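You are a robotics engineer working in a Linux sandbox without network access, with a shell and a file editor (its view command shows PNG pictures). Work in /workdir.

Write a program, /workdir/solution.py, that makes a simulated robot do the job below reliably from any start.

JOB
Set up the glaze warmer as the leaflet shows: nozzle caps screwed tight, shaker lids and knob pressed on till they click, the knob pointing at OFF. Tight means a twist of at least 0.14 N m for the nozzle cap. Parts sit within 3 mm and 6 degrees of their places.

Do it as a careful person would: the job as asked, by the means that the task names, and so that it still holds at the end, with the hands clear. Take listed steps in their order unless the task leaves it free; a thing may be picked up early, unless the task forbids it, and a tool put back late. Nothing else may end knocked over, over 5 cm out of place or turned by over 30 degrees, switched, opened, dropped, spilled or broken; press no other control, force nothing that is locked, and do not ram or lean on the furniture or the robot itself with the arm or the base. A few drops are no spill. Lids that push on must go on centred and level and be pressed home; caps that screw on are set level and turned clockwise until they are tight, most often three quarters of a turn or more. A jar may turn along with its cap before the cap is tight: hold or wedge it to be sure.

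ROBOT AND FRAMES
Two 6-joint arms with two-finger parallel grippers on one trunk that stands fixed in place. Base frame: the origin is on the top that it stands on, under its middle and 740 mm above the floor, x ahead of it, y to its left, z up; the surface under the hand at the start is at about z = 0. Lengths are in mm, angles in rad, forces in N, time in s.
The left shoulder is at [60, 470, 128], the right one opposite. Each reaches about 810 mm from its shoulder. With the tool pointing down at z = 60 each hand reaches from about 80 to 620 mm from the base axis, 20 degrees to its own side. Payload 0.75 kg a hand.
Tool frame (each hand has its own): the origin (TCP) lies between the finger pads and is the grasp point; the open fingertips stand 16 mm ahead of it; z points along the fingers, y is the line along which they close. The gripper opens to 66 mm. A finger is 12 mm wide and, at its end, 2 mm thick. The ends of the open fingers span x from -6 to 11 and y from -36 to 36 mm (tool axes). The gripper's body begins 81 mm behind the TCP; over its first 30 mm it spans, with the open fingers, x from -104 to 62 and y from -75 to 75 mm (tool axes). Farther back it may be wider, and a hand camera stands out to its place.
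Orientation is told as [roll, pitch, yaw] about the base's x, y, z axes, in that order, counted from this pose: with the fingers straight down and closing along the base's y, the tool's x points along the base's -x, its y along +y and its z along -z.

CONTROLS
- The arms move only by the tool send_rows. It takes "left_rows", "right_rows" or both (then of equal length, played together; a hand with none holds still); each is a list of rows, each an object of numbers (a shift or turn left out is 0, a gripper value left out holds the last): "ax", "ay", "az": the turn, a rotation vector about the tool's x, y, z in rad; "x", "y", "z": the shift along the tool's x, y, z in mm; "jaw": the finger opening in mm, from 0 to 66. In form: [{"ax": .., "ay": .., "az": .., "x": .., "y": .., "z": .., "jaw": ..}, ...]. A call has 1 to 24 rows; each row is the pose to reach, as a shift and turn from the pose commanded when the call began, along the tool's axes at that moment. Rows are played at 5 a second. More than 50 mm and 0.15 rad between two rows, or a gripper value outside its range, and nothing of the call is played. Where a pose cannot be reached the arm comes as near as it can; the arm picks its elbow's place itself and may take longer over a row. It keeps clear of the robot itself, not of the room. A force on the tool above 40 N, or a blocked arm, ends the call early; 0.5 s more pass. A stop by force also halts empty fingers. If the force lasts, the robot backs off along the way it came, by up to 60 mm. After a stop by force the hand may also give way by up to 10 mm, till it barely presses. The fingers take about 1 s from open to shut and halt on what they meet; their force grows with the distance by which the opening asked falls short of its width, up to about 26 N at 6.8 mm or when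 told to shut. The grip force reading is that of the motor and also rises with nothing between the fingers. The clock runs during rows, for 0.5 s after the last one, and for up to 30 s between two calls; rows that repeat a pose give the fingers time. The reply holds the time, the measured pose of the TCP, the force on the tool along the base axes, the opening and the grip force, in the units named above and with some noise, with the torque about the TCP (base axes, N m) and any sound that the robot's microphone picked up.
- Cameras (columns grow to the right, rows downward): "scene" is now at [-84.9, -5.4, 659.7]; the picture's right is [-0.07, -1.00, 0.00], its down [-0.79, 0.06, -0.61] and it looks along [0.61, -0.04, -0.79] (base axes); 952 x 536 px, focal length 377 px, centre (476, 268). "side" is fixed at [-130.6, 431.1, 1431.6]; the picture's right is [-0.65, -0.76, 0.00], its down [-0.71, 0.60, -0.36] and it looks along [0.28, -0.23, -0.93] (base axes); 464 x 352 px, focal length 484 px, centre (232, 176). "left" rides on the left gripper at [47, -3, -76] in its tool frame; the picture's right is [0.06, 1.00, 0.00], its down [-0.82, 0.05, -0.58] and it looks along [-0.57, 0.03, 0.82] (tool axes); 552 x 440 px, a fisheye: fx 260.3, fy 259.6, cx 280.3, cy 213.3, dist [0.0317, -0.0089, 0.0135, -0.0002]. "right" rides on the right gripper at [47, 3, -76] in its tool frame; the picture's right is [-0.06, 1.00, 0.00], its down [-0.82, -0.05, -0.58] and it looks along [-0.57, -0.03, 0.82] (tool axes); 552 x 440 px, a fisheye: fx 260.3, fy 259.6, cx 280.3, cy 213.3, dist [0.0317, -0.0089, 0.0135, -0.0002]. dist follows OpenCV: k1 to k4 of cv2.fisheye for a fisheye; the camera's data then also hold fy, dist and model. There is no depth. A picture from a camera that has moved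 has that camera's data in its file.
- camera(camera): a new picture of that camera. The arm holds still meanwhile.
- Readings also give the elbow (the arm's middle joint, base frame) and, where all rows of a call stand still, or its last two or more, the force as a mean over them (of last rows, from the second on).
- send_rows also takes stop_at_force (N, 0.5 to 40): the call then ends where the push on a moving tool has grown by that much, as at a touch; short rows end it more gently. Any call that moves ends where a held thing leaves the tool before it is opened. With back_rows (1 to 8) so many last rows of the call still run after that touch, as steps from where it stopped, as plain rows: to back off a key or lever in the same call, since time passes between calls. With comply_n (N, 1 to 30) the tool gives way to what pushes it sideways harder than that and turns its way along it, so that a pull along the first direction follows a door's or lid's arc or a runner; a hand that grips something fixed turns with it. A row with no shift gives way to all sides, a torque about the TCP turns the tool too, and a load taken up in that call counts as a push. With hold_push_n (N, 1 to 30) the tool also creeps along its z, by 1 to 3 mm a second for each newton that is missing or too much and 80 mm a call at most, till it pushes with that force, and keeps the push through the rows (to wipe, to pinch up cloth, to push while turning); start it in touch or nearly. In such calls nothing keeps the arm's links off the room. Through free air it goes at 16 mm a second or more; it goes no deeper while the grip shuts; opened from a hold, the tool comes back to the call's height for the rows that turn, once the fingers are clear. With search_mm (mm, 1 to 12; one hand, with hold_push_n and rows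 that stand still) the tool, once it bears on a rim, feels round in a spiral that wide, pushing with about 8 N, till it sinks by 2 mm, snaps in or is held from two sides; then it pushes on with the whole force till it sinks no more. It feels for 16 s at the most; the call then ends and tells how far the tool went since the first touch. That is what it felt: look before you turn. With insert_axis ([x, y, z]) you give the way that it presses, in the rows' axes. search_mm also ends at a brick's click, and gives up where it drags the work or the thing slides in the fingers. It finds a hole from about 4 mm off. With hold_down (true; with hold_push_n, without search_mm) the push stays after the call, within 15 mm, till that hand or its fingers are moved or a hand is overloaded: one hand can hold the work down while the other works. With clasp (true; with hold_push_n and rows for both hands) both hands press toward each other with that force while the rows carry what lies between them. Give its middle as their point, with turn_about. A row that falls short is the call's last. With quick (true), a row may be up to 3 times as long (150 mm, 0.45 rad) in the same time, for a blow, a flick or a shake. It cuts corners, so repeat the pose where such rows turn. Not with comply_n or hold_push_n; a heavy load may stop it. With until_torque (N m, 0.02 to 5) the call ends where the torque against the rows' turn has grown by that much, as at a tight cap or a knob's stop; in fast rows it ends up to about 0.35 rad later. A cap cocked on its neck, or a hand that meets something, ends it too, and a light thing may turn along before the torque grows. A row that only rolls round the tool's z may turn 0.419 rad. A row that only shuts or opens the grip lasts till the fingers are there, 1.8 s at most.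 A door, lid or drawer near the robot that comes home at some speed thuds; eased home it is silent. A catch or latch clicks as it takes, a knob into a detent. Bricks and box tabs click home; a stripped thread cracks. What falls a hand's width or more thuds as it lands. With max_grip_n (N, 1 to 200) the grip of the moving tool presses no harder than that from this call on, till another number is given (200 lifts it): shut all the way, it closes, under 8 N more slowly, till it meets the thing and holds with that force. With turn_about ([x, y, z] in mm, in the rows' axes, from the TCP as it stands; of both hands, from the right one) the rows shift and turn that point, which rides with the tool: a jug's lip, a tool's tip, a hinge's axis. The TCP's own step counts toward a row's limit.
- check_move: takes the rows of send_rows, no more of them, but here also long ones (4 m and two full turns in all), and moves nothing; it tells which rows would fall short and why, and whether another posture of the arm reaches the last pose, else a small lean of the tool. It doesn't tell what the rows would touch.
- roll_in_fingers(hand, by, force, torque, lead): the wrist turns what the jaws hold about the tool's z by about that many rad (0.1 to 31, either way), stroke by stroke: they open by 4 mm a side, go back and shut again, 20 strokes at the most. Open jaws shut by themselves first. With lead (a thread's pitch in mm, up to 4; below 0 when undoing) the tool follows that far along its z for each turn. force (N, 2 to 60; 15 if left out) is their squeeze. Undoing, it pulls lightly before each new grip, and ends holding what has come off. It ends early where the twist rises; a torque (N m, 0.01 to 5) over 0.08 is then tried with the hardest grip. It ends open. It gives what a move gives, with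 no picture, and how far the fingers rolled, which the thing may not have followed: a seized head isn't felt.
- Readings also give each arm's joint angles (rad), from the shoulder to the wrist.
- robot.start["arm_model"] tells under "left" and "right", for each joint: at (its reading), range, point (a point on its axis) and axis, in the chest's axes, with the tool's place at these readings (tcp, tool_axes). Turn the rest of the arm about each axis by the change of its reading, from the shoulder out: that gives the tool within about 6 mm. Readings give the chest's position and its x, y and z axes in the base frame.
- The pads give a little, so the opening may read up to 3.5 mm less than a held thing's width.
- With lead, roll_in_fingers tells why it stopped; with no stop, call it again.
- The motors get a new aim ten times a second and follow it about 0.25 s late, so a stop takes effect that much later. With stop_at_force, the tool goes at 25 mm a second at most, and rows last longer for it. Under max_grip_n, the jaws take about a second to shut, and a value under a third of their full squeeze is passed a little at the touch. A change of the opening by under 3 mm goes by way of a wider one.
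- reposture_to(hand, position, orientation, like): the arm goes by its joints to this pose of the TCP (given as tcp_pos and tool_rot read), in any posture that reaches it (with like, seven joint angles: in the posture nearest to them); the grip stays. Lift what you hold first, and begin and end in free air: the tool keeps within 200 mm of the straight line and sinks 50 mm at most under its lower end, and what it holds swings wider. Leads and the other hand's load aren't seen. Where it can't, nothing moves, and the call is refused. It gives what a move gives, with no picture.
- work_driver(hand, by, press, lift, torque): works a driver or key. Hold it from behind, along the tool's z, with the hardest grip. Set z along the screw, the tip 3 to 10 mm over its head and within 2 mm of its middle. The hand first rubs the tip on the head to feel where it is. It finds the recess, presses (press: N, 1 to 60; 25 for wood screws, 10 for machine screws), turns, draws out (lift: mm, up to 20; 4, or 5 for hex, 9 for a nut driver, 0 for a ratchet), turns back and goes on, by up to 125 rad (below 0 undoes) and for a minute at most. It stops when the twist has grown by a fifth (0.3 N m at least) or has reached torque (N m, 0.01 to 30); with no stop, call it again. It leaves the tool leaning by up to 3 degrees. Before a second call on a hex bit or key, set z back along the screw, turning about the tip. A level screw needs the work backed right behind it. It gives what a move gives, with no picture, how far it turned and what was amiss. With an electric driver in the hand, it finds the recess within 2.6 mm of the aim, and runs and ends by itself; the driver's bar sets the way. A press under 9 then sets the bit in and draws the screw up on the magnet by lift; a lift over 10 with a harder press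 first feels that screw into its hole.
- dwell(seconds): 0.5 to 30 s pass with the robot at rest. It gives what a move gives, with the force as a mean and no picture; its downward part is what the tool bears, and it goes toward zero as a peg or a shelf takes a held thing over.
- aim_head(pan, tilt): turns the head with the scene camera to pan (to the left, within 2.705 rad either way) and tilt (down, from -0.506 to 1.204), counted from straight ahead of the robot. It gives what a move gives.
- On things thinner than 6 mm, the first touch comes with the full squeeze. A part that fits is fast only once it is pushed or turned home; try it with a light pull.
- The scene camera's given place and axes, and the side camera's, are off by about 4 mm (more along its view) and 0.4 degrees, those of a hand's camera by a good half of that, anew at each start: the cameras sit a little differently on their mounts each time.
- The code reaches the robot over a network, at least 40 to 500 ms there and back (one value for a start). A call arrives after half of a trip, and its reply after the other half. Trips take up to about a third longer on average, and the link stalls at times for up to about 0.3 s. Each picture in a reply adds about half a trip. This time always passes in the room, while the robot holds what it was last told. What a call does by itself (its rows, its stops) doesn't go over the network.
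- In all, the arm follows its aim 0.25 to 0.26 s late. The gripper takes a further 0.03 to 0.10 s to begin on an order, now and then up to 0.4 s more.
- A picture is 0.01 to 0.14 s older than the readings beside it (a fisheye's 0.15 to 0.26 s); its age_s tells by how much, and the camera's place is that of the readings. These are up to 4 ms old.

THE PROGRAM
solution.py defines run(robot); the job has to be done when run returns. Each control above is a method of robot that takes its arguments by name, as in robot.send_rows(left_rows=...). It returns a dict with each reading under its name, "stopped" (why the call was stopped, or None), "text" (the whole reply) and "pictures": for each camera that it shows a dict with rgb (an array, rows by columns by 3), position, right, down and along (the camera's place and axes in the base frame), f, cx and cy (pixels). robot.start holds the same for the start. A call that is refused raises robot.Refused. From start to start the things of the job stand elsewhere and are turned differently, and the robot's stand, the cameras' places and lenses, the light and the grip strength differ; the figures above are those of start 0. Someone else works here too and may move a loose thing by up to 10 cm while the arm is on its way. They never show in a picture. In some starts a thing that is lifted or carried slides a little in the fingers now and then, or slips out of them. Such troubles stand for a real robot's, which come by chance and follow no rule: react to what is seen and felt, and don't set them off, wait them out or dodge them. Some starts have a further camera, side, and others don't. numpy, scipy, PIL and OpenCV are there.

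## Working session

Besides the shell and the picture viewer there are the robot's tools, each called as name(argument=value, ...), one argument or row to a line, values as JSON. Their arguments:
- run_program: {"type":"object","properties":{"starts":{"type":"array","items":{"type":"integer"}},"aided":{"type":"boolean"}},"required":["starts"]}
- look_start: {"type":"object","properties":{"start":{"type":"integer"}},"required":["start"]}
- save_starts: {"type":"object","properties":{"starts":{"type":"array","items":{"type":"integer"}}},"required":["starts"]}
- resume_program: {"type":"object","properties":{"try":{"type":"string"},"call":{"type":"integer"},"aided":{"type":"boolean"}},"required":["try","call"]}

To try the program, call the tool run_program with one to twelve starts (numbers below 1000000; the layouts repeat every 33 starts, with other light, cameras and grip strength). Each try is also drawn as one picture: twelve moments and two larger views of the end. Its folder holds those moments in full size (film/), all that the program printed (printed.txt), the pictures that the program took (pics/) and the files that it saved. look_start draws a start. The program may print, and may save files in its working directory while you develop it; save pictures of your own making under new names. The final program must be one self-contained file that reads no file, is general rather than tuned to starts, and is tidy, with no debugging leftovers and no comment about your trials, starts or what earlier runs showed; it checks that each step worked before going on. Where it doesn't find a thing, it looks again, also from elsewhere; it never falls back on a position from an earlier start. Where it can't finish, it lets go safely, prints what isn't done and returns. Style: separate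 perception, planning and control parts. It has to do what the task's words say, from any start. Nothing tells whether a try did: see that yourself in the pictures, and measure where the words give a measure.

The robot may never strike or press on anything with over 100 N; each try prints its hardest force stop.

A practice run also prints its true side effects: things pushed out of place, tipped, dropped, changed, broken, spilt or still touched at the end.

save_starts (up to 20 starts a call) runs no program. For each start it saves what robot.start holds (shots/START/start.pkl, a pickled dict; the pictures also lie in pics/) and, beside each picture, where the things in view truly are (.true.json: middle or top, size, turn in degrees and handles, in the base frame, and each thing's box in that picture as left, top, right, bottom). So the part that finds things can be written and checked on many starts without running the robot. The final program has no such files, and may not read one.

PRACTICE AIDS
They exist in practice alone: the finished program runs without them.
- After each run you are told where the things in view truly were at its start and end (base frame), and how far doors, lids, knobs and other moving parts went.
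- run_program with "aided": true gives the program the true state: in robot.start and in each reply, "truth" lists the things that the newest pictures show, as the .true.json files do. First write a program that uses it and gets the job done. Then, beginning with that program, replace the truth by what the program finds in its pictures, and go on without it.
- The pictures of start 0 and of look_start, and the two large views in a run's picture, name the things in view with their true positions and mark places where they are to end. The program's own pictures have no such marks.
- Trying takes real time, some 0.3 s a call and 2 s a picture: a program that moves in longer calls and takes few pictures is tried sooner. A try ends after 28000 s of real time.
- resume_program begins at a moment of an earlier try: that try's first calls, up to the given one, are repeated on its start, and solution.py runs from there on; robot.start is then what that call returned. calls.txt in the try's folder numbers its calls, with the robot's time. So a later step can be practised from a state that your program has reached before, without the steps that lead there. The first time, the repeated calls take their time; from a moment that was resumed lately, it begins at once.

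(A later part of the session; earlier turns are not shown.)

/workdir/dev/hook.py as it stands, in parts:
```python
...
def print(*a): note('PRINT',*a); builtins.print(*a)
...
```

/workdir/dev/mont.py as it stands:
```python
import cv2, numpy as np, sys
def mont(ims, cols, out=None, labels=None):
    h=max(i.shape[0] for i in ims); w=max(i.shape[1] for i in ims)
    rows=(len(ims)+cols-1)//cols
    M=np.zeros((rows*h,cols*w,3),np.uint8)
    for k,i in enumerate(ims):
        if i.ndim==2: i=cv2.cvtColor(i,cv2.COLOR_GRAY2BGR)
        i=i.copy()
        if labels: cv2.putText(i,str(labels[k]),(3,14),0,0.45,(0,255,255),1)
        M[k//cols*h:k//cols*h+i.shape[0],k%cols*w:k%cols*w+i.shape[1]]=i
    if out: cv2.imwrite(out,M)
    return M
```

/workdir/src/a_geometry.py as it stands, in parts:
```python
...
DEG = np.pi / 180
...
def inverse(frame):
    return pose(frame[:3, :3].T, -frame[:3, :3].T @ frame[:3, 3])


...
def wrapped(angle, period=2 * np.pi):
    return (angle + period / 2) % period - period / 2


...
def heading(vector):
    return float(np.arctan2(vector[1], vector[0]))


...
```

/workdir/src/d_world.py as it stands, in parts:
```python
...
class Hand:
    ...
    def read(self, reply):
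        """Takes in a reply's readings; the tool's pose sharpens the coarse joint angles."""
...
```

```bash
cd /workdir && awk '$1>=33 && $1<=151' runs/007_start13/notes.txt | grep -E "pic |PECK|aimed" | sed -E 's/water insert|well plate//' | cut -c1-120
```

```text
34 87    pic 13  true [ 37.0   0.0 144.0] tilt 9 yaw -90.0 est-true [ 0.4 -1.3 -1.5] tilt 8.8
37 93   aimed [-0.1 -0.2 -0.0 -0.2  0.0  1.2]
39 95    pic 14  true [ 41.0   1.0 131.0] tilt 1 yaw -90.0 est-true [ 0.0 -0.6 -0.7] tilt 0.7
39 95  PECK  0 -5.5 -3.8
42 99    pic 15  true [ 38.0   2.0 145.0] tilt 9 yaw -89.0 est-true [ 0.1 -1.4 -0.7] tilt 9.1
45 104   aimed [ 0.3  0.2  0.0 -0.4  1.3 -3.5]
47 106    pic 16  true [ 41.0   0.0 131.0] tilt 1 yaw -90.0 est-true [ 1.1 -1.2 -2.3] tilt 1.9
47 106  PECK  1 -10.1 -2.5
50 110    pic 17  true [ 38.0   2.0 144.0] tilt 9 yaw -90.0 est-true [-0.2 -1.7 -1.0] tilt 9.3
51 113   aimed [-0.1  0.2 -0.0 -0.5  0.3 -0.6]
53 115    pic 18  true [ 41.0   1.0 132.0] tilt 1 yaw -90.0 est-true [ 0.2 -0.9 -0.8] tilt 1.2
53 115  PECK  2 -4.9 -2.7
56 119    pic 19  true [ 40.0   1.0 144.0] tilt 9 yaw -91.0 est-true [-0.4 -1.6 -1.4] tilt 9.2
57 121   aimed [-0.1 -0.3  0.2  0.4 -0.5  1.4]
59 123    pic 20  true [ 41.0  -1.0 132.0] tilt 1 yaw -90.0 est-true [ 0.5  0.0 -0.6] tilt 1.1
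59 123  PECK  3 -5.3 -1.8
62 127    pic 21  true [ 38.0   0.0 147.0] tilt 9 yaw -90.0 est-true [ 0.0 -1.3 -1.2] tilt 8.8
64 130   aimed [ 0.1  0.1 -0.1  0.0 -0.4  1.2]
66 133    pic 22  true [ 41.0   1.0 130.0] tilt 1 yaw -90.0 est-true [ 0.0 -0.9 -1.4] tilt 1.0
66 133  PECK  4 -7.2 -5.6
70 137    pic 23  true [43.0 -1.0 81.0] tilt 1 yaw -90.0 est-true [ 0.3 -0.6 -2.2] tilt 1.0
73 141    pic 24  true [42.0  0.0 77.0] tilt 0 yaw -90.0 est-true [-0.3  0.2  0.5] tilt 0.4
75 145    pic 25  true [ 45.0 285.0  31.0] tilt 0 yaw -90.0 est-true [ 0.3 -1.1  0.5] tilt 0.3
77 148    pic 26  true [ 45.0 285.0  31.0] tilt 0 yaw -90.0 est-true [ 0.8 -1.3  0.7] tilt 0.3
82 158    pic 27  true [ 42.0   1.0 156.0] tilt 1 yaw 90.0 est-true [-0.4  0.2  0.4] tilt 0.4
84 161    pic 28  true [ 44.0   0.0 140.0] tilt 13 yaw 89.0 est-true [-0.1 -0.2  1.1] tilt 12.7
87 166   aimed [ 0.0  0.1 -0.1  0.2  0.5 -0.7]
89 169    pic 29  true [ 41.0   1.0 124.0] tilt 1 yaw 90.0 est-true [-0.5 -0.2  0.2] tilt 0.6
89 169  PECK  0 -8.8 -6.6
91 171    pic 30  true [ 44.0  -3.0 117.0] tilt 3 yaw 90.0 est-true [-0.5  1.2  0.6] tilt 3.3
93 175   aimed [ 0.1  0.0  0.2  0.6 -0.0 -1.1]
95 176    pic 31  true [ 43.0  -1.0 107.0] tilt 2 yaw 89.0 est-true [0.3 1.0 0.4] tilt 1.3
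95 176  PECK  0 -0.8 2.8
98 180    pic 32  true [ 44.0  -5.0 115.0] tilt 3 yaw 90.0 est-true [-0.4  0.7  0.4] tilt 3.1
101 186   aimed [-0.2  0.0  0.1  0.4  0.4  0.1]
103 187    pic 33  true [ 44.0   1.0 103.0] tilt 1 yaw 90.0 est-true [-0.0  0.1  0.7] tilt 1.1
103 187  PECK  1 -4.4 -1.2
106 191    pic 34  true [ 44.0  -4.0 116.0] tilt 3 yaw 89.0 est-true [-1.0  0.9  0.5] tilt 3.5
109 196   aimed [-0.1 -0.1 -0.1  0.7 -0.4 -0.5]
111 198    pic 35  true [ 44.0   1.0 107.0] tilt 2 yaw 89.0 est-true [-0.5  0.6  0.2] tilt 1.5
111 198  PECK  2 -0.9 2.3
114 201    pic 36  true [ 44.0  -5.0 117.0] tilt 4 yaw 89.0 est-true [-1.0  0.8  0.4] tilt 4.1
117 206   aimed [ 0.2  0.1  0.4  0.9 -0.2  0.5]
119 208    pic 37  true [ 43.0  -1.0 107.0] tilt 1 yaw 88.0 est-true [0.0 0.5 0.7] tilt 1.5
119 208  PECK  3 -0.7 3.0
122 211    pic 38  true [ 44.0  -3.0 114.0] tilt 3 yaw 90.0 est-true [-0.4  1.1  1.2] tilt 3.4
125 217   aimed [ 0.1 -0.1 -0.0 -0.6 -1.3  0.3]
127 219    pic 39  true [ 44.0   2.0 102.0] tilt 1 yaw 90.0 est-true [-0.2  0.6  1.5] tilt 1.0
127 219  PECK  4 -4.8 -1.1
130 222    pic 40  true [ 44.0  -5.0 117.0] tilt 4 yaw 89.0 est-true [-0.7  0.5  0.8] tilt 3.7
133 227   aimed [-0.4 -0.0 -0.1  1.1 -0.7  1.2]
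135 229    pic 41  true [ 44.0   2.0 104.0] tilt 2 yaw 90.0 est-true [-0.6  0.0  1.2] tilt 1.2
135 229  PECK  5 -3.4 0.8
138 233    pic 42  true [ 44.0  -4.0 114.0] tilt 4 yaw 89.0 est-true [-0.5  1.0  0.5] tilt 3.9
140 236   aimed [ 0.3 -0.0  0.1  0.2 -0.1 -1.1]
142 238    pic 43  true [ 43.0   0.0 107.0] tilt 1 yaw 88.0 est-true [0.0 0.7 0.5] tilt 1.1
142 238  PECK  6 -0.7 2.7
145 242    pic 44  true [ 44.0  -1.0 116.0] tilt 4 yaw 90.0 est-true [-0.6  0.7  0.2] tilt 4.2
148 247   aimed [ 0.0  0.2  0.1 -0.7  0.5 -2.0]
150 248    pic 45  true [44.0  2.0 99.0] tilt 1 yaw 90.0 est-true [-0.4  0.6  0.5] tilt 0.6
150 248  PECK  7 -6.9 -5.7
```

```bash
cd /workdir && awk '$1>=30 && $1<=71' runs/007_start21/notes.txt | grep -vE "load|look" | sed -E 's/red shaker//; s/ +/ /g' | cut -c1-150
```

```text
31 87 mv r 31 dq [ 5.4 584.2 -1261.0 566.8 -218.7 2950.2] miss [ 0.0 -3.9 19.3 -1.8 -5.6 -9.1] lead [ 3.3 -47.7 -19.1 1.7 3.3 5.7] F38
32 87 pic 12 true [-55.0 95.0 101.0] tilt 1 yaw -167.0 est-true [-0.1 0.9 1.3] tilt 2.6
32 87 steer [ -2.4 -1.0 -0.6 2.4 1.0 -13.3]
33 90 mv r 5 dq [ 10.1 84.3 -134.6 -45.6 75.1 43.3] miss [-1.0 -1.6 11.4 -0.4 -1.8 0.9] lead [ -2.0 -47.0 -18.0 2.0 4.3 1.0] F36
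34 90 pic 13 true [-53.0 96.0 85.0] tilt 3 yaw -168.0 est-true [-0.4 0.7 0.4] tilt 0.3
34 90 steer [ 0.2 -0.3 0.0 0.3 1.6 3.6]
35 92 mv r 5 dq [ 1.8 17.1 -45.1 -5.9 22.2 7.4] miss [ -0.7 9.2 -10.1 -0.2 8.3 0.1] lead [ -1.4 -56.6 -2.3 2.1 -4.4 1.0] F30
35 92 steer [ 0.4 -0.1 -0.1 -0.1 0.9 3.0]
36 94 mv r 5 dq [ 0.7 -9.2 10.1 0.2 -8.3 -0.1] miss [ 0.6 -8.3 18.8 -1.2 -8.8 -3.2] lead [ -2.2 -45.7 -26.2 3.2 9.2 4.3] F17
36 94 steer [ 0.1 0.1 -0.0 0.2 0.7 1.0]
37 95 mv r 4 dq [ -0.6 8.3 -18.8 1.2 8.8 3.2] miss [-0.0 -1.3 9.9 1.6 -2.9 -0.4] lead [ -1.9 -47.6 -21.6 1.2 6.4 3.5] F12
37 95 aimed [ 0.3 -0.2 0.0 0.6 0.8 2.6]
38 96 mv r 3 dq [ 0.1 -15.3 58.1 3.1 -40.7 -12.2] miss [ -0.4 5.5 -25.6 3.3 11.2 2.3] lead [ -1.6 -53.5 9.5 -1.5 -5.9 1.0] F34
39 96 pic 14 true [-53.0 98.0 83.0] tilt 3 yaw -168.0 est-true [-0.3 1.2 0.8] tilt 0.3
39 96 PECK 0 -1.3 -1.1
40 98 mv r 3 dq [ 0.1 24.2 -78.6 -3.5 51.9 15.8] miss [-0.7 -4.3 -5.7 -3.6 4.6 3.6] lead [ -1.0 -3.6 -27.3 -1.2 6.8 4.7] F25
40 98 steer [-0.5 0.1 3.3 -1.5 -1.3 -8.6]
41 100 mv r 5 dq [ -5.7 47.1 -66.3 21.3 42.4 -53.2] miss [ 0.2 -26.6 38.3 -3.0 -21.2 0.0] lead [ 3.4 18.6 -71.3 -1.7 32.6 8.3] F9
42 100 pic 15 true [-53.0 97.0 93.0] tilt 3 yaw -165.0 est-true [-0.3 0.8 0.8] tilt 0.6
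42 100 steer [-0.4 0.1 0.3 -0.4 -0.3 -4.8]
43 102 mv r 4 dq [ -0.1 14.0 -13.2 1.4 7.1 -3.5] miss [ -1.2 15.7 -23.5 -1.0 14.1 7.1] lead [ 4.6 -7.4 -13.6 -0.8 2.1 1.2] F15
43 102 steer [ 0.4 -0.2 0.2 -0.6 0.8 2.9]
44 103 mv r 5 dq [ 1.2 -15.7 23.5 1.0 -14.1 -7.1] miss [ 2.3 8.0 8.3 -0.6 -15.2 3.0] lead [ 1.9 -10.0 -40.8 -0.7 28.1 2.2] F19
44 103 steer [ 0.1 -0.1 0.3 0.7 -1.7 7.3]
45 105 mv r 5 dq [-2.3 -8.0 -8.3 0.6 15.2 -3.0] miss [ 1.3 -2.0 17.2 -1.8 -12.6 -0.0] lead [ 1.4 -5.2 -53.8 0.8 28.8 3.5] F17
45 105 aimed [ 0.0 0.0 0.2 0.2 -0.3 4.2]
46 106 mv r 3 dq [ -0.1 -28.9 80.2 3.9 -49.9 -15.5] miss [ 0.4 26.3 -75.3 -4.6 47.4 9.3] lead [ 1.1 -78.8 60.5 9.0 -38.4 -10.2] F24
47 106 pic 16 true [-54.0 97.0 84.0] tilt 4 yaw -164.0 est-true [-0.1 1.2 0.6] tilt 0.4
47 106 PECK 1 -0.6 -0.3
48 108 mv r 3 dq [ -0.3 -10.5 -5.3 0.7 5.3 1.6] miss [ -0.3 -6.2 -31.9 2.6 20.3 3.1] lead [ 1.7 -46.4 -5.3 1.8 -1.3 0.3] F8
48 108 steer [ -1.3 0.8 -5.3 1.1 -0.2 -18.7]
49 110 mv r 6 dq [ 9.5 -51.5 159.3 -29.0 -105.5 75.1] miss [ -0.6 3.2 -10.5 -1.9 12.0 2.5] lead [ 2.5 -55.4 -4.3 6.3 -3.0 -3.4] F36
50 110 pic 17 true [-53.0 97.0 89.0] tilt 4 yaw -169.0 est-true [0.1 1.2 0.8] tilt 0.4
50 110 steer [ 0.4 -0.2 -0.1 -0.1 0.9 -0.8]
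51 112 mv r 4 dq [ 1.1 -12.1 28.2 0.4 -22.7 -4.2] miss [ -0.4 5.6 -16.2 -1.3 14.9 3.7] lead [ -2.5 -60.6 7.6 7.4 -10.5 -7.0] F36
51 112 steer [ 0.3 -0.1 -0.0 -0.0 0.9 -1.2]
52 113 mv r 4 dq [ 0.4 -5.6 16.2 1.3 -14.9 -3.7] miss [ -2.6 -10.6 15.1 7.2 -5.1 -12.6] lead [ 0.1 -48.3 -19.7 -0.2 6.0 6.8] F37
52 113 steer [-0.2 -0.1 -0.5 -0.1 0.8 -2.1]
53 115 mv r 4 dq [ 2.6 10.6 -15.1 -7.2 5.1 12.6] miss [ 2.5 -2.3 5.1 -1.1 3.6 -5.9] lead [ -3.3 -49.9 -14.1 4.7 0.5 3.5] F37
53 115 aimed [ 0.3 0.1 -0.5 1.9 1.1 0.8]
54 116 mv r 4 dq [ -0.1 -10.3 54.1 3.8 -41.9 -12.4] miss [-0.9 -4.7 -7.6 -0.1 0.9 2.1] lead [ -2.3 -46.0 -4.6 4.3 0.9 -1.1] F33
55 116 pic 18 true [-54.0 98.0 83.0] tilt 3 yaw -169.0 est-true [-0.1 0.9 1.3] tilt 0.5
55 116 PECK 2 -0.9 -0.5
56 118 mv r 3 dq [ 0.0 10.7 -51.2 -3.6 39.3 10.9] miss [ 0.4 7.0 -20.1 -0.7 11.2 4.2] lead [ -2.7 -10.4 -15.5 0.0 4.0 1.8] F32
56 118 steer [-0.6 0.2 -0.3 1.5 -2.4 -6.2]
57 120 mv r 4 dq [ -3.0 -5.5 28.7 0.2 -12.7 -2.0] miss [ -0.8 8.0 -15.5 4.6 10.5 -1.6] lead [ -1.6 -58.7 3.3 -0.3 -8.7 2.6] F37
58 120 pic 19 true [-53.0 97.0 88.0] tilt 4 yaw -169.0 est-true [-0.0 0.7 0.9] tilt 0.3
58 120 steer [ 0.2 -0.2 -0.1 0.5 -0.2 0.1]
59 122 mv r 4 dq [ 0.3 -15.2 30.7 -1.5 -20.5 -3.1] miss [ 1.0 -1.7 -10.8 -6.4 4.3 9.7] lead [ 1.8 -55.7 4.6 6.9 -6.8 -7.3] F37
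59 122 steer [-0.3 0.3 0.4 -0.9 -0.8 -4.6]
60 123 mv r 4 dq [-1.0 1.7 10.8 6.4 -4.3 -9.7] miss [-0.7 -0.9 3.2 0.0 -3.2 2.6] lead [ 2.7 -55.4 -4.6 4.2 -2.2 -4.0] F36
60 123 steer [-0.0 -0.1 0.2 -0.5 -0.0 0.3]
61 124 mv r 4 dq [ 0.7 0.9 -3.2 -0.0 3.2 -2.6] miss [-1.3 1.8 -5.9 2.9 3.5 -0.8] lead [ 3.7 -57.6 2.5 1.3 -7.0 -2.2] F37
61 124 aimed [-0.1 -0.1 -0.0 -0.2 -0.2 -0.9]
62 126 mv r 4 dq [ 0.0 -10.1 59.7 4.5 -48.0 -13.5] miss [ 2.9 -7.3 -2.2 -2.9 -2.7 2.5] lead [ 0.8 -49.3 2.0 5.5 -2.7 -5.1] F37
63 126 pic 20 true [-53.0 98.0 83.0] tilt 3 yaw -169.0 est-true [-0.7 1.3 0.7] tilt 0.7
63 126 PECK 3 -1.5 -1.0
64 128 mv r 3 dq [ 0.0 9.7 -50.9 -3.6 40.0 10.9] miss [ 0.2 0.8 -6.8 -4.5 5.9 -2.3] lead [ 0.6 -9.0 -18.7 2.3 3.4 5.3] F34
64 128 steer [-0.7 0.4 4.5 -1.4 -0.9 -5.6]
65 130 mv r 6 dq [ -10.3 100.6 -183.9 30.7 117.7 -59.0] miss [ -1.2 4.2 -15.5 -0.6 12.8 -3.1] lead [ 4.4 -12.8 -10.0 -1.6 -3.5 6.2] F17
66 130 pic 21 true [-53.0 96.0 90.0] tilt 4 yaw -164.0 est-true [-0.2 1.3 1.6] tilt 0.2
66 130 steer [ 0.1 0.1 -0.1 -1.2 1.1 -2.6]
67 132 mv r 4 dq [ 1.6 -13.9 37.1 2.7 -24.5 -3.2] miss [ 1.3 17.6 -23.4 -4.0 8.4 1.1] lead [ 2.9 -30.2 4.6 2.4 -3.9 4.9] F13
67 132 steer [ 0.2 0.2 -0.1 -0.1 -0.5 3.8]
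68 133 mv r 5 dq [ -1.3 -17.6 23.4 4.0 -8.4 -1.1] miss [ -0.2 -8.9 -13.7 -0.4 10.6 3.9] lead [ 3.5 -15.9 -0.1 1.2 -9.6 1.4] F19
68 133 steer [ -0.6 0.2 0.0 -0.2 -0.2 -10.2]
69 135 mv r 4 dq [ 0.2 8.9 13.7 0.4 -10.6 -3.9] miss [ 1.2 -4.5 -18.0 -2.3 6.7 1.9] lead [ 2.3 -14.4 8.8 3.4 -9.0 0.8] F6
69 135 aimed [-1.0 0.4 -0.1 -0.2 -1.5 -9.1]
70 137 mv r 6 dq [ -0.5 -59.4 185.1 10.3 -121.9 -37.6] miss [ 0.8 1.0 2.8 -1.7 -2.8 -2.4] lead [ -2.4 -61.2 10.0 8.4 -12.0 -2.3] F38
71 137 pic 22 true [-54.0 99.0 75.0] tilt 3 yaw -164.0 est-true [-0.7 0.6 0.9] tilt 0.6
71 137 PECK 4 -9.4 -8.9
```

```bash
cd /workdir && export OMP_NUM_THREADS=1; cat dev/view.py | head -30; cat > /tmp/d.py <<'E'
exec(open('/workdir/dev/lib.py').read())
for r in ('007_start13','007_start10','007_start8'):
    log,snaps=pickle.load(open(f'/workdir/runs/{r}/log.pkl','rb')); print(r)
    for s in snaps:
        p=s['parts'][0]
        if p[2] and s['npic']<50 and (s['load'] in (1,None)):
            q=inverse(s['warmer'])@p[0]; print(s['npic'],s['load'],q[:3,3],'%.2f'%(wrapped(heading(q[:3,0])/DEG-90,180)),np.sqrt(np.diag(p[3]))[2:]/[DEG,1,1,1])
        if s['parts'][1][2]: break
E
python3 /tmp/d.py; python3 dev/view.py 007_13 30,37 - 1.5 d; awk '$1>=24 && $1<=34' runs/007_start21/notes.txt | grep -E "load|look|pic|gap" | cut -c1-200
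```

```text
"""python3 dev/view.py run call[,call..] [crop x0,y0,x1,y1] [scale] [raw]"""
import sys; sys.path.insert(0,'/workdir/dev')
from lib import *
import functools
@functools.cache
def load_run(run):
    d,=glob.glob(f'/workdir/runs/{run.split("_")[0]}_start{run.split("_")[1]}'); log,sn=pickle.load(open(d+'/log.pkl','rb'))
    files=sorted(f for f in glob.glob(d+'/pics/*.png') if '/000_' not in f)
    return d,log,{s['n']:s for s in sn},files
def snap(run,n):
    d,log,sn,files=load_run(run); s=sn[n]; data=dict(log[n][2]['pictures'][s['cam']]); data['rgb']=cv2.imread(files[s['npic']-1])[...,::-1].copy()
    p=Picture(data); p.pose=s['pose']; p.doubt=s['doubt']
    kinds=(INSERT, PLATE, *BOTTLES, *SHAKERS, KNOB, THERMOMETER, *[CAP, LID] * 3)
    parts=[Thing(k,q[0]) for k,q in zip(kinds,s['parts'])]
    for t,q in zip(parts,s['parts']): t.known,t.seated=q[1:3]
    return p,s,parts,Thing(WARMER,s['warmer'])
if __name__=='__main__':
    a=sys.argv; crop=[int(x) for x in a[3].split(',')] if len(a)>3 and a[3]!='-' else [0,0,552,440]; sc=float(a[4]) if len(a)>4 else 1; mode=a[5] if len(a)>5 else 'd'
    ims=[]
    for n in a[2].split(','):
        run=a[1]
        if ':' in n: run,n=n.split(':')
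        p,s,parts,w=snap(run,int(n))
        for m in mode:
            im=draw(p,[w]+[t for t in parts if t.known] if m=='d' else [],sc); im=im[int(crop[1]*sc):int(crop[3]*sc),int(crop[0]*sc):int(crop[2]*sc)].copy(); cv2.putText(im,n,(4,16),0,.55,(0,255,255),2); ims.append(im)
    k=max(1,min(len(ims),1700//ims[0].shape[1])); ims+=[ims[0]*0]*(-len(ims)%k)
    cv2.imwrite('/workdir/v/a.png',np.vstack([np.hstack(ims[i:i+k]) for i in range(0,len(ims),k)]))
007_start13
24 None [41.46  0.26 34.52] -0.22 [0.07 0.07 0.18 0.15]
25 None [41.36  0.19 34.52] -0.09 [0.11 0.13 0.21 0.18]
26 None [41.36  0.19 34.52] -0.09 [0.11 0.13 0.21 0.18]
27 1 [41.82  0.33 34.6 ] -0.25 [0.06 0.12 0.18 0.19]
28 1 [41.82  0.33 34.6 ] -0.25 [0.06 0.12 0.18 0.19]
29 1 [41.86  0.36 34.87] -0.12 [0.04 0.12 0.16 0.18]
30 1 [42.14 -0.05 34.82] -0.51 [0.04 0.14 0.16 0.17]
31 1 [42.43 -0.5  34.86] -0.82 [0.04 0.15 0.15 0.16]
32 1 [42.48 -0.38 35.03] -0.59 [0.04 0.15 0.15 0.15]
33 1 [42.61 -0.56 34.95] -0.69 [0.05 0.16 0.15 0.14]
34 1 [42.6  -0.44 34.99] -0.71 [0.04 0.17 0.15 0.15]
35 1 [42.86 -0.13 34.89] -0.79 [0.04 0.17 0.15 0.16]
36 1 [42.77  0.13 34.96] -0.81 [0.04 0.17 0.15 0.15]
37 1 [42.93  0.36 34.93] -0.83 [0.05 0.18 0.15 0.15]
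38 1 [42.75  0.35 34.95] -0.61 [0.04 0.18 0.16 0.15]
39 1 [42.84  0.35 34.89] -0.64 [0.05 0.18 0.16 0.15]
40 1 [42.64  0.44 34.92] -0.70 [0.04 0.18 0.16 0.15]
41 1 [42.95  0.31 34.94] -0.44 [0.04 0.18 0.16 0.15]
42 1 [42.71  0.55 35.01] -0.69 [0.04 0.17 0.13 0.14]
43 1 [42.69  0.48 34.94] -0.85 [0.05 0.17 0.14 0.14]
44 1 [42.62  0.5  34.93] -0.71 [0.04 0.18 0.15 0.16]
45 1 [42.39  0.91 34.19] -0.93 [0.05 0.14 0.11 0.09]
46 1 [42.45  0.93 34.1 ] -1.09 [0.05 0.13 0.1  0.08]
47 None [42.38  0.67 33.79] -0.81 [0.05 0.1  0.1  0.1 ]
007_start10
16 None [41.84 -0.61 34.08] 0.28 [0.07 0.08 0.19 0.13]
17 None [41.91 -0.54 34.14] 0.19 [0.11 0.14 0.22 0.17]
18 None [41.91 -0.54 34.14] 0.19 [0.11 0.14 0.22 0.17]
19 1 [41.96 -0.57 34.28] 0.16 [0.05 0.09 0.18 0.18]
20 1 [41.96 -0.57 34.28] 0.16 [0.05 0.09 0.18 0.18]
21 1 [42.27 -0.77 34.25] -0.23 [0.06 0.09 0.17 0.17]
22 1 [42.27 -0.77 34.25] -0.23 [0.06 0.09 0.17 0.17]
23 1 [42.25 -0.58 34.34] -0.15 [0.04 0.08 0.16 0.17]
24 1 [42.25 -0.57 34.54] -0.61 [0.04 0.11 0.17 0.15]
25 1 [42.56 -0.49 34.75] -0.65 [0.05 0.08 0.17 0.15]
26 1 [42.5  -0.57 34.79] -0.73 [0.04 0.11 0.18 0.15]
27 1 [42.56 -0.35 34.62] -0.62 [0.04 0.13 0.14 0.13]
28 1 [42.42 -0.31 34.59] -0.72 [0.04 0.14 0.15 0.14]
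29 1 [42.48 -0.35 34.6 ] -0.94 [0.04 0.15 0.15 0.15]
30 1 [42.47  0.04 34.78] -0.92 [0.04 0.15 0.15 0.14]
31 1 [42.64 -0.09 34.77] -1.08 [0.04 0.15 0.15 0.14]
32 1 [42.69  0.04 34.91] -0.70 [0.04 0.15 0.15 0.14]
33 1 [42.75  0.21 35.2 ] -0.58 [0.05 0.14 0.11 0.1 ]
34 1 [42.68  0.49 34.75] -0.55 [0.05 0.13 0.11 0.08]
35 None [42.5   0.81 34.45] -0.51 [0.05 0.1  0.1  0.1 ]
007_start8
16 None [41.86 -0.07 34.19] -0.18 [0.07 0.07 0.16 0.15]
17 None [41.88 -0.05 34.07] -0.19 [0.12 0.14 0.2  0.17]
18 None [41.88 -0.05 34.07] -0.19 [0.12 0.14 0.2  0.17]
19 1 [41.64 -0.21 34.04] 0.04 [0.05 0.12 0.16 0.18]
20 1 [41.98  0.06 34.12] 0.12 [0.04 0.12 0.13 0.15]
21 1 [41.28 -0.09 34.21] 0.42 [0.04 0.13 0.14 0.16]
22 1 [41.21 -0.4  34.4 ] 0.48 [0.04 0.14 0.13 0.15]
23 1 [41.1   0.4  34.82] 0.48 [0.05 0.13 0.09 0.08]
24 1 [41.17  0.59 34.96] 0.46 [0.04 0.12 0.08 0.08]
25 None [40.81  0.53 35.  ] 0.45 [0.05 0.09 0.08 0.1 ]
24 41  route right gap 25.0 top 369
26 75    look r [-0.2  0.5  0.3  2.0  0.9  2.5] sd [0.1 0.1 0.0 0.2 0.3 0.2] warm0.90 red 0.82 yell0.80 shak0.87 nozz0.91 nozz0.95 nozz0.90
26 75    pic 10 red shaker true [ -58.0 -268.0   42.0] tilt 0 yaw 9.0 est-true [ 0.2 -0.5  0.6] tilt 0.1
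28 78    look r [-0.3  0.1  0.3 -0.5 -1.1 -1.2] sd [0.1 0.1 0.1 0.2 0.5 0.1] warm0.97 red 0.87 yell0.88 shak0.88 nozz0.90 nozz0.78
28 78    pic 11 red shaker true [ -58.0 -268.0   42.0] tilt 0 yaw 9.0 est-true [-0.5 -1.6  1.0] tilt 0.3
29 80  gap 38.7 40.0
29 80  route right gap 25.0 top 167
32 87    load 0.79 [ 0.0  2.6  0.0  1.6 -0.1  0.4] 0.80 [ 0.2  3.8  0.0  2.6 -0.2  0.9]
32 87    look r [ 0.3  0.5  0.3 -0.8 -1.3 -3.6] sd [0.0 0.1 0.0 0.1 0.1 0.1] warm0.84 choc0.79 pand0.90 well0.86
32 87    pic 12 red shaker true [-55.0  95.0 101.0] tilt 1 yaw -167.0 est-true [-0.1  0.9  1.3] tilt 2.6
34 90    load 0.63 [ 0.1  3.0 -0.0  1.6 -0.2  1.0] 0.68 [ 0.2  5.4 -0.1  3.5 -0.2  1.9]
34 90    look r [-0.1  0.0  0.0 -0.4  0.1  0.0] sd [0.0 0.1 0.0 0.1 0.1 0.1] warm0.84 choc0.80 pand0.93 well0.87
34 90    pic 13 red shaker true [-53.0  96.0  85.0] tilt 3 yaw -168.0 est-true [-0.4  0.7  0.4] tilt 0.3Traceback (most recent call last):
  File "/workdir/dev/view.py", line 23, in <module>
    p,s,parts,w=snap(run,int(n))
                ~~~~^^^^^^^^^^^^
  File "/workdir/dev/view.py", line 11, in snap
    d,log,sn,files=load_run(run); s=sn[n]; data=dict(log[n][2]['pictures'][s['cam']]); data['rgb']=cv2.imread(files[s['npic']-1])[...,::-1].copy()
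                                    ~~^^^
KeyError: 30
```

View /workdir/v/a.png

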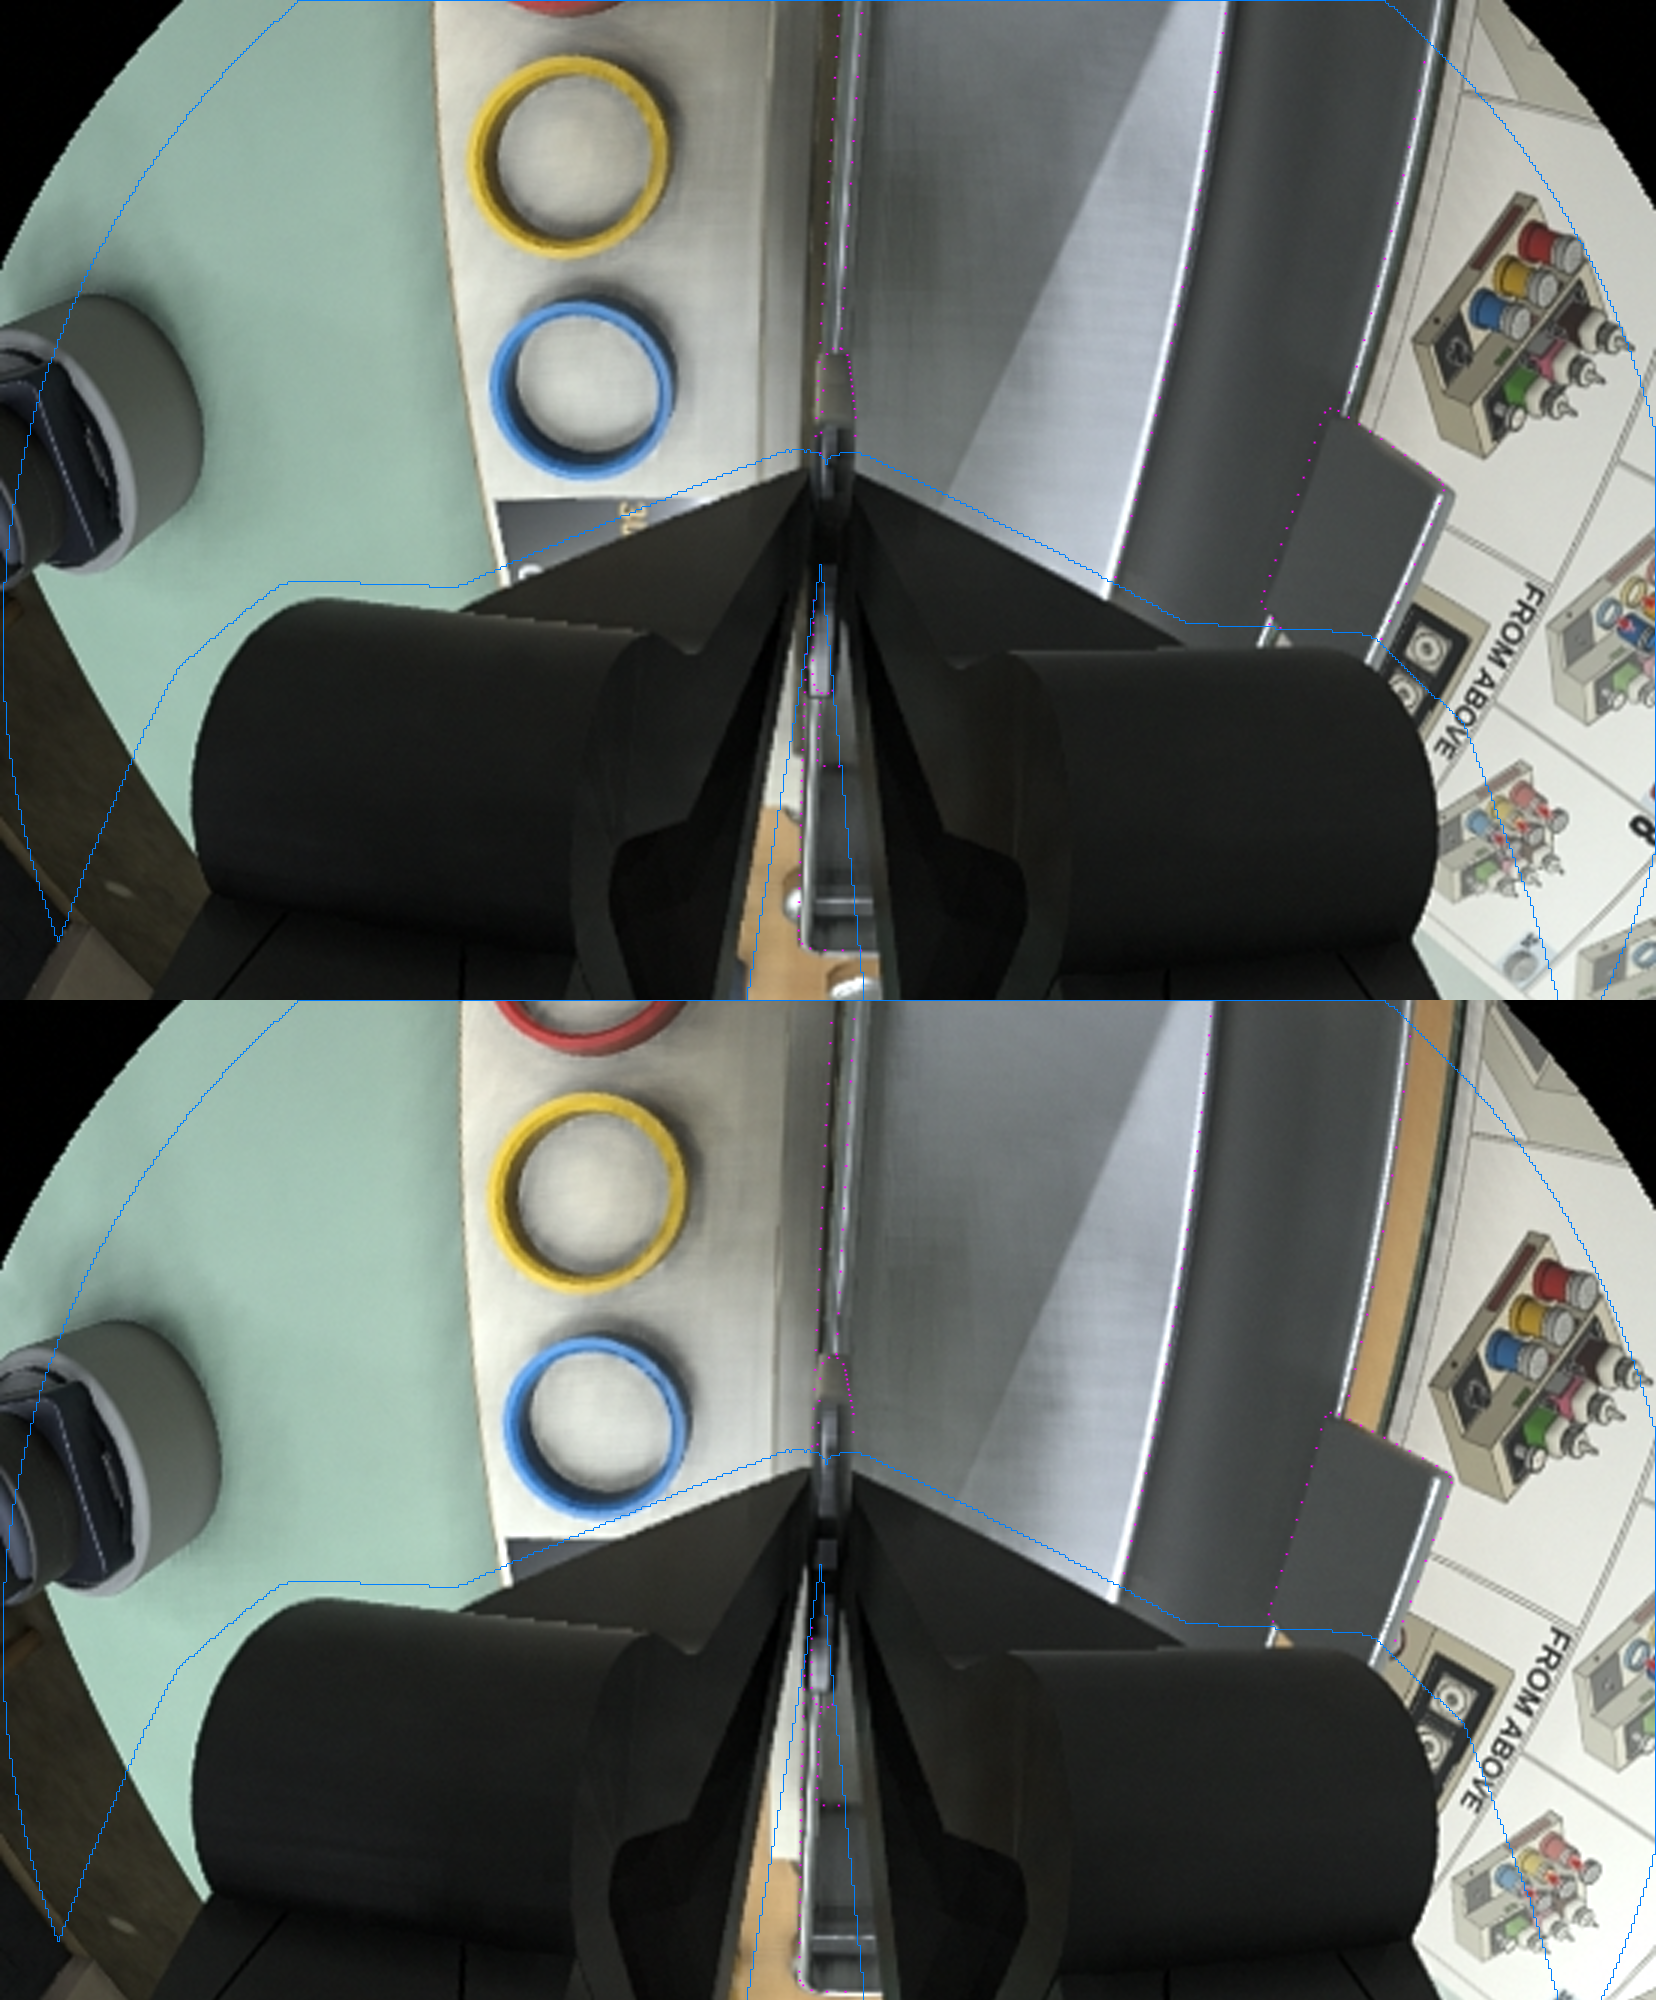

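```bash
cd /workdir && export OMP_NUM_THREADS=1; python3 dev/view.py 007_13 91,119,007_21:32,007_21:34 20,40,532,360 1.6 d
```

```text
(no output)
```

View /workdir/v/a.png

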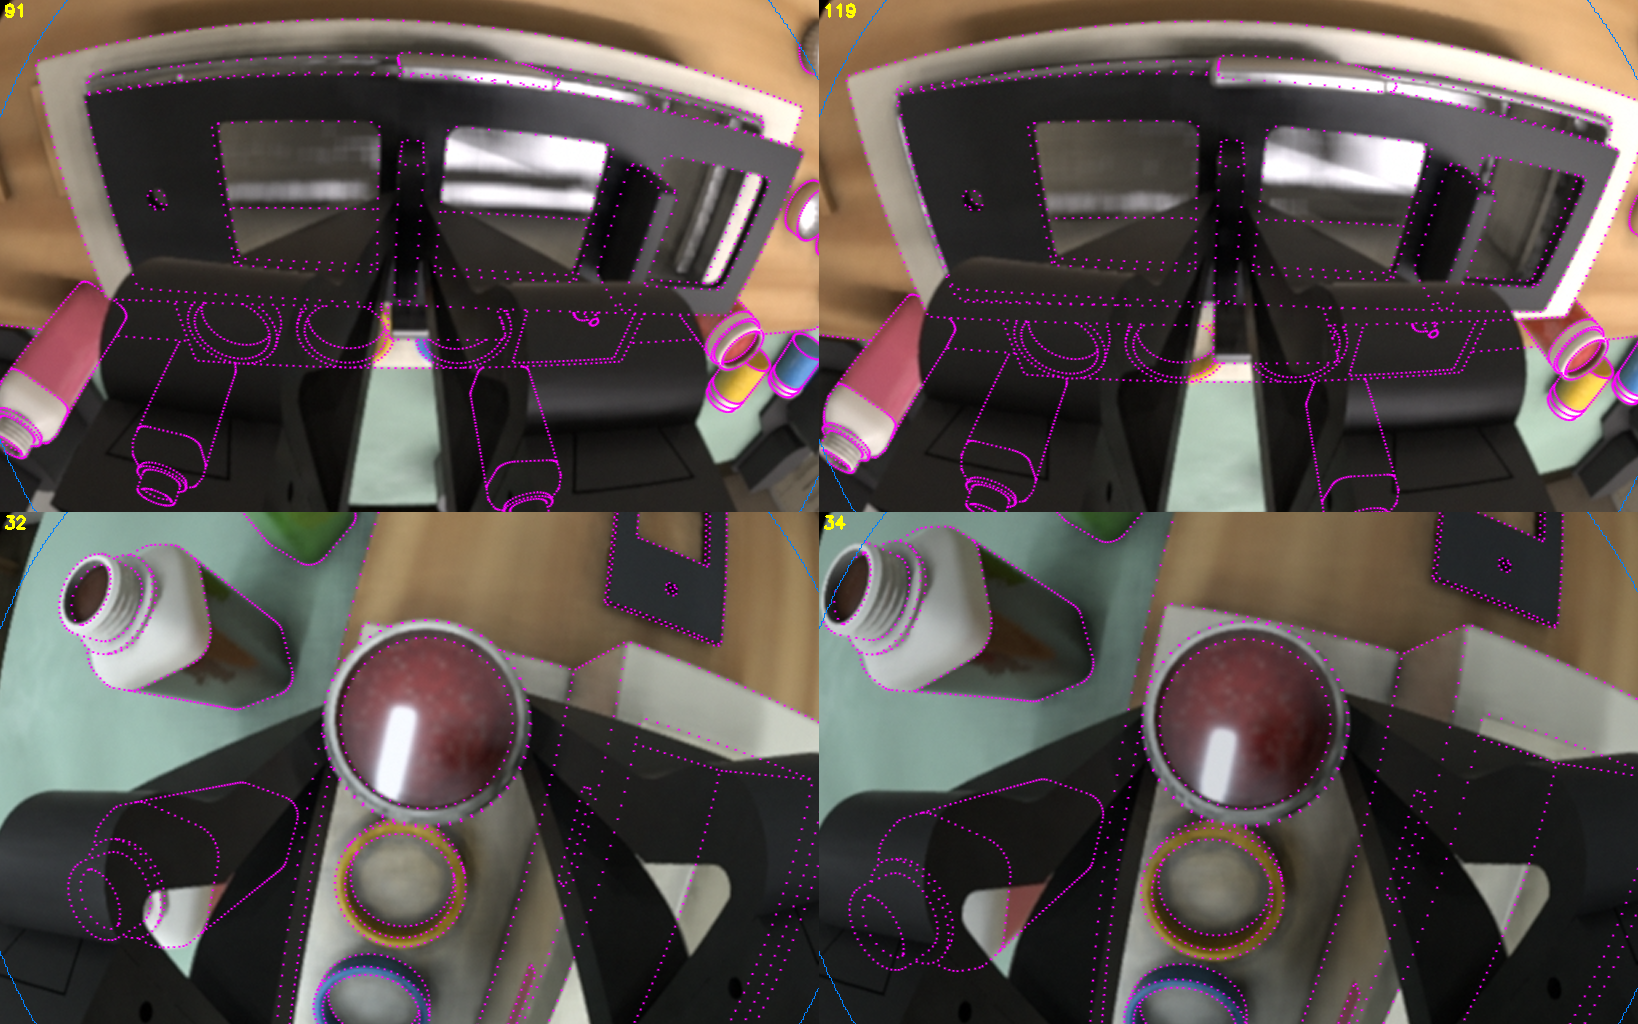

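```bash
cd /workdir && export OMP_NUM_THREADS=1; awk '$1>=178' runs/007_start21/notes.txt | grep -E "load|pic|gap|PECK" | cut -c1-150; python3 - <<'E'
import pickle,numpy as np
log,sn=pickle.load(open('/workdir/runs/007_start21/log.pkl','rb'))
for i in range(201,212):
    n,k,r=log[i]; t=[t for t in r.get('truth',[]) if t['name']=='heat knob']
    print(i,n,t and (t[0]['centre'],t[0]['yaw'],t[0]['tilt']),r.get('right_tcp_pos'),r.get('right_tool_rot'),r.get('right_joint angles'))
E
python3 dev/view.py 007_21 203,210 120,60,440,330 2 r
```

```text
178 299    pic 57 shaker lid true [-53.0 -22.0 104.0] tilt 0 yaw 141.0 est-true [-0.3  0.3  0.3] tilt 0.6
178 299  route right gap 25.0 top 169
181 307    pic 58 heat knob true [ 122.0 -116.0   23.0] tilt 0 yaw 180.0 est-true [ 1.2 -2.6 -0.7] tilt 0.1
183 310    pic 59 heat knob true [ 123.0 -116.0   23.0] tilt 0 yaw -180.0 est-true [ 1.7 -3.5 -1.1] tilt 0.1
186 314  gap 11.9 12.4
186 314  route right gap 21.8 top 178
188 319    load 0.85 [-0.4 -0.2  0.0 -0.3  0.0 -2.1] 0.85 [-0.6 -0.3  0.3 -0.2  0.1 -2.5]
188 319    pic 60 heat knob true [-48.0 -94.0  88.0] tilt 1 yaw -90.0 est-true [-1.2  0.5 -0.1] tilt 0.9
190 322    load 0.78 [ 0.3  0.2 -0.0 -1.2 -0.2 -0.8] 0.79 [ 0.4  0.4  0.0 -1.0 -0.3 -1.2]
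190 322    pic 61 heat knob true [-46.0 -92.0  69.0] tilt 0 yaw -90.0 est-true [-1.8  0.4 -0.7] tilt 0.4
195 328    load 0.83 [ 0.1 -0.5  0.0 -1.3 -0.1 -0.6] 0.85 [ 0.7 -2.5 -0.0 -4.5 -0.3  4.1]
195 328    pic 62 heat knob true [-45.0 -92.0  65.0] tilt 1 yaw -90.0 est-true [-1.9  0.7 -0.5] tilt 0.9
195 328  PECK heat knob 0 -2.3 -1.8
198 332    load 0.78 [-0.4 -0.2  0.0 -0.5 -0.0 -1.7] 0.79 [-1.3  0.1  0.3  0.1  0.2 -2.7]
198 332    pic 63 heat knob true [-44.0 -92.0  72.0] tilt 0 yaw -85.0 est-true [-1.0  0.5  0.0] tilt 0.6
203 339    load 0.78 [ 0.1  0.2  0.0 -1.3 -0.1 -0.6] 0.85 [-0.4 -0.1 -0.2 -4.4 -0.1  3.9]
203 339    pic 64 heat knob true [-45.0 -93.0  62.0] tilt 1 yaw -85.0 est-true [-2.9  0.6 -0.6] tilt 0.7
203 339  PECK heat knob 1 -5.4 -5.0
210 347    pic 65 heat knob true [-46.0 -92.0  57.0] tilt 0 yaw -85.0 est-true [-0.1 -0.0 -0.7] tilt 0.9
210 347  route right gap 25.0 top 369
212 354 PRINT real 768 waiting 644 calls 212 pics 65 clock 354.2
201 send_rows ([231.0, -13.0, 70.0], -85.0, 0) [235.5, -12.1, 85.5] [-0.016, -0.536, -3.07] [1.03, 0.728, 0.0, 1.026, 0.443, 1.689, -2.194]
202 send_rows ([230.0, -13.0, 62.0], -85.0, 1) [234.6, -11.4, 77.5] [-0.023, -0.537, -3.07] [1.031, 0.731, 0.0, 1.049, 0.449, 1.662, -2.204]
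203 camera ([230.0, -13.0, 62.0], -85.0, 1) None None None
204 send_rows ([229.0, -13.0, 58.0], -85.0, 1) [233.9, -11.0, 72.9] [-0.005, -0.515, -3.072] [1.042, 0.735, 0.0, 1.051, 0.422, 1.653, -2.199]
205 send_rows ([229.0, -12.0, 57.0], -85.0, 1) [233.1, -10.4, 71.6] [0.01, -0.477, -3.063] [1.058, 0.73, 0.0, 1.051, 0.386, 1.642, -2.192]
206 send_rows ([229.0, -12.0, 57.0], -85.0, 1) [232.2, -10.4, 70.9] [0.033, -0.421, -3.051] [1.08, 0.723, 0.0, 1.051, 0.328, 1.634, -2.183]
207 send_rows ([229.0, -12.0, 57.0], -85.0, 1) [232.2, -10.4, 71.1] [0.035, -0.42, -3.051] [1.08, 0.723, 0.0, 1.051, 0.328, 1.634, -2.183]
208 send_rows ([229.0, -12.0, 57.0], -85.0, 0) [233.0, -11.2, 72.4] [0.033, -0.424, -3.052] [1.077, 0.721, 0.0, 1.049, 0.332, 1.639, -2.183]
209 send_rows ([229.0, -12.0, 57.0], -85.0, 0) [254.6, -5.8, 122.7] [0.023, -0.424, -3.04] [1.045, 0.768, 0.0, 0.796, 0.339, 1.84, -2.154]
210 camera ([229.0, -12.0, 57.0], -85.0, 0) None None None
211 send_rows ([229.0, -12.0, 57.0], -85.0, 0) [389.9, -265.8, 300.7] [0.052, -0.147, 1.478] [0.476, 0.103, 0.0, 1.206, 0.155, 1.794, -0.97]
```

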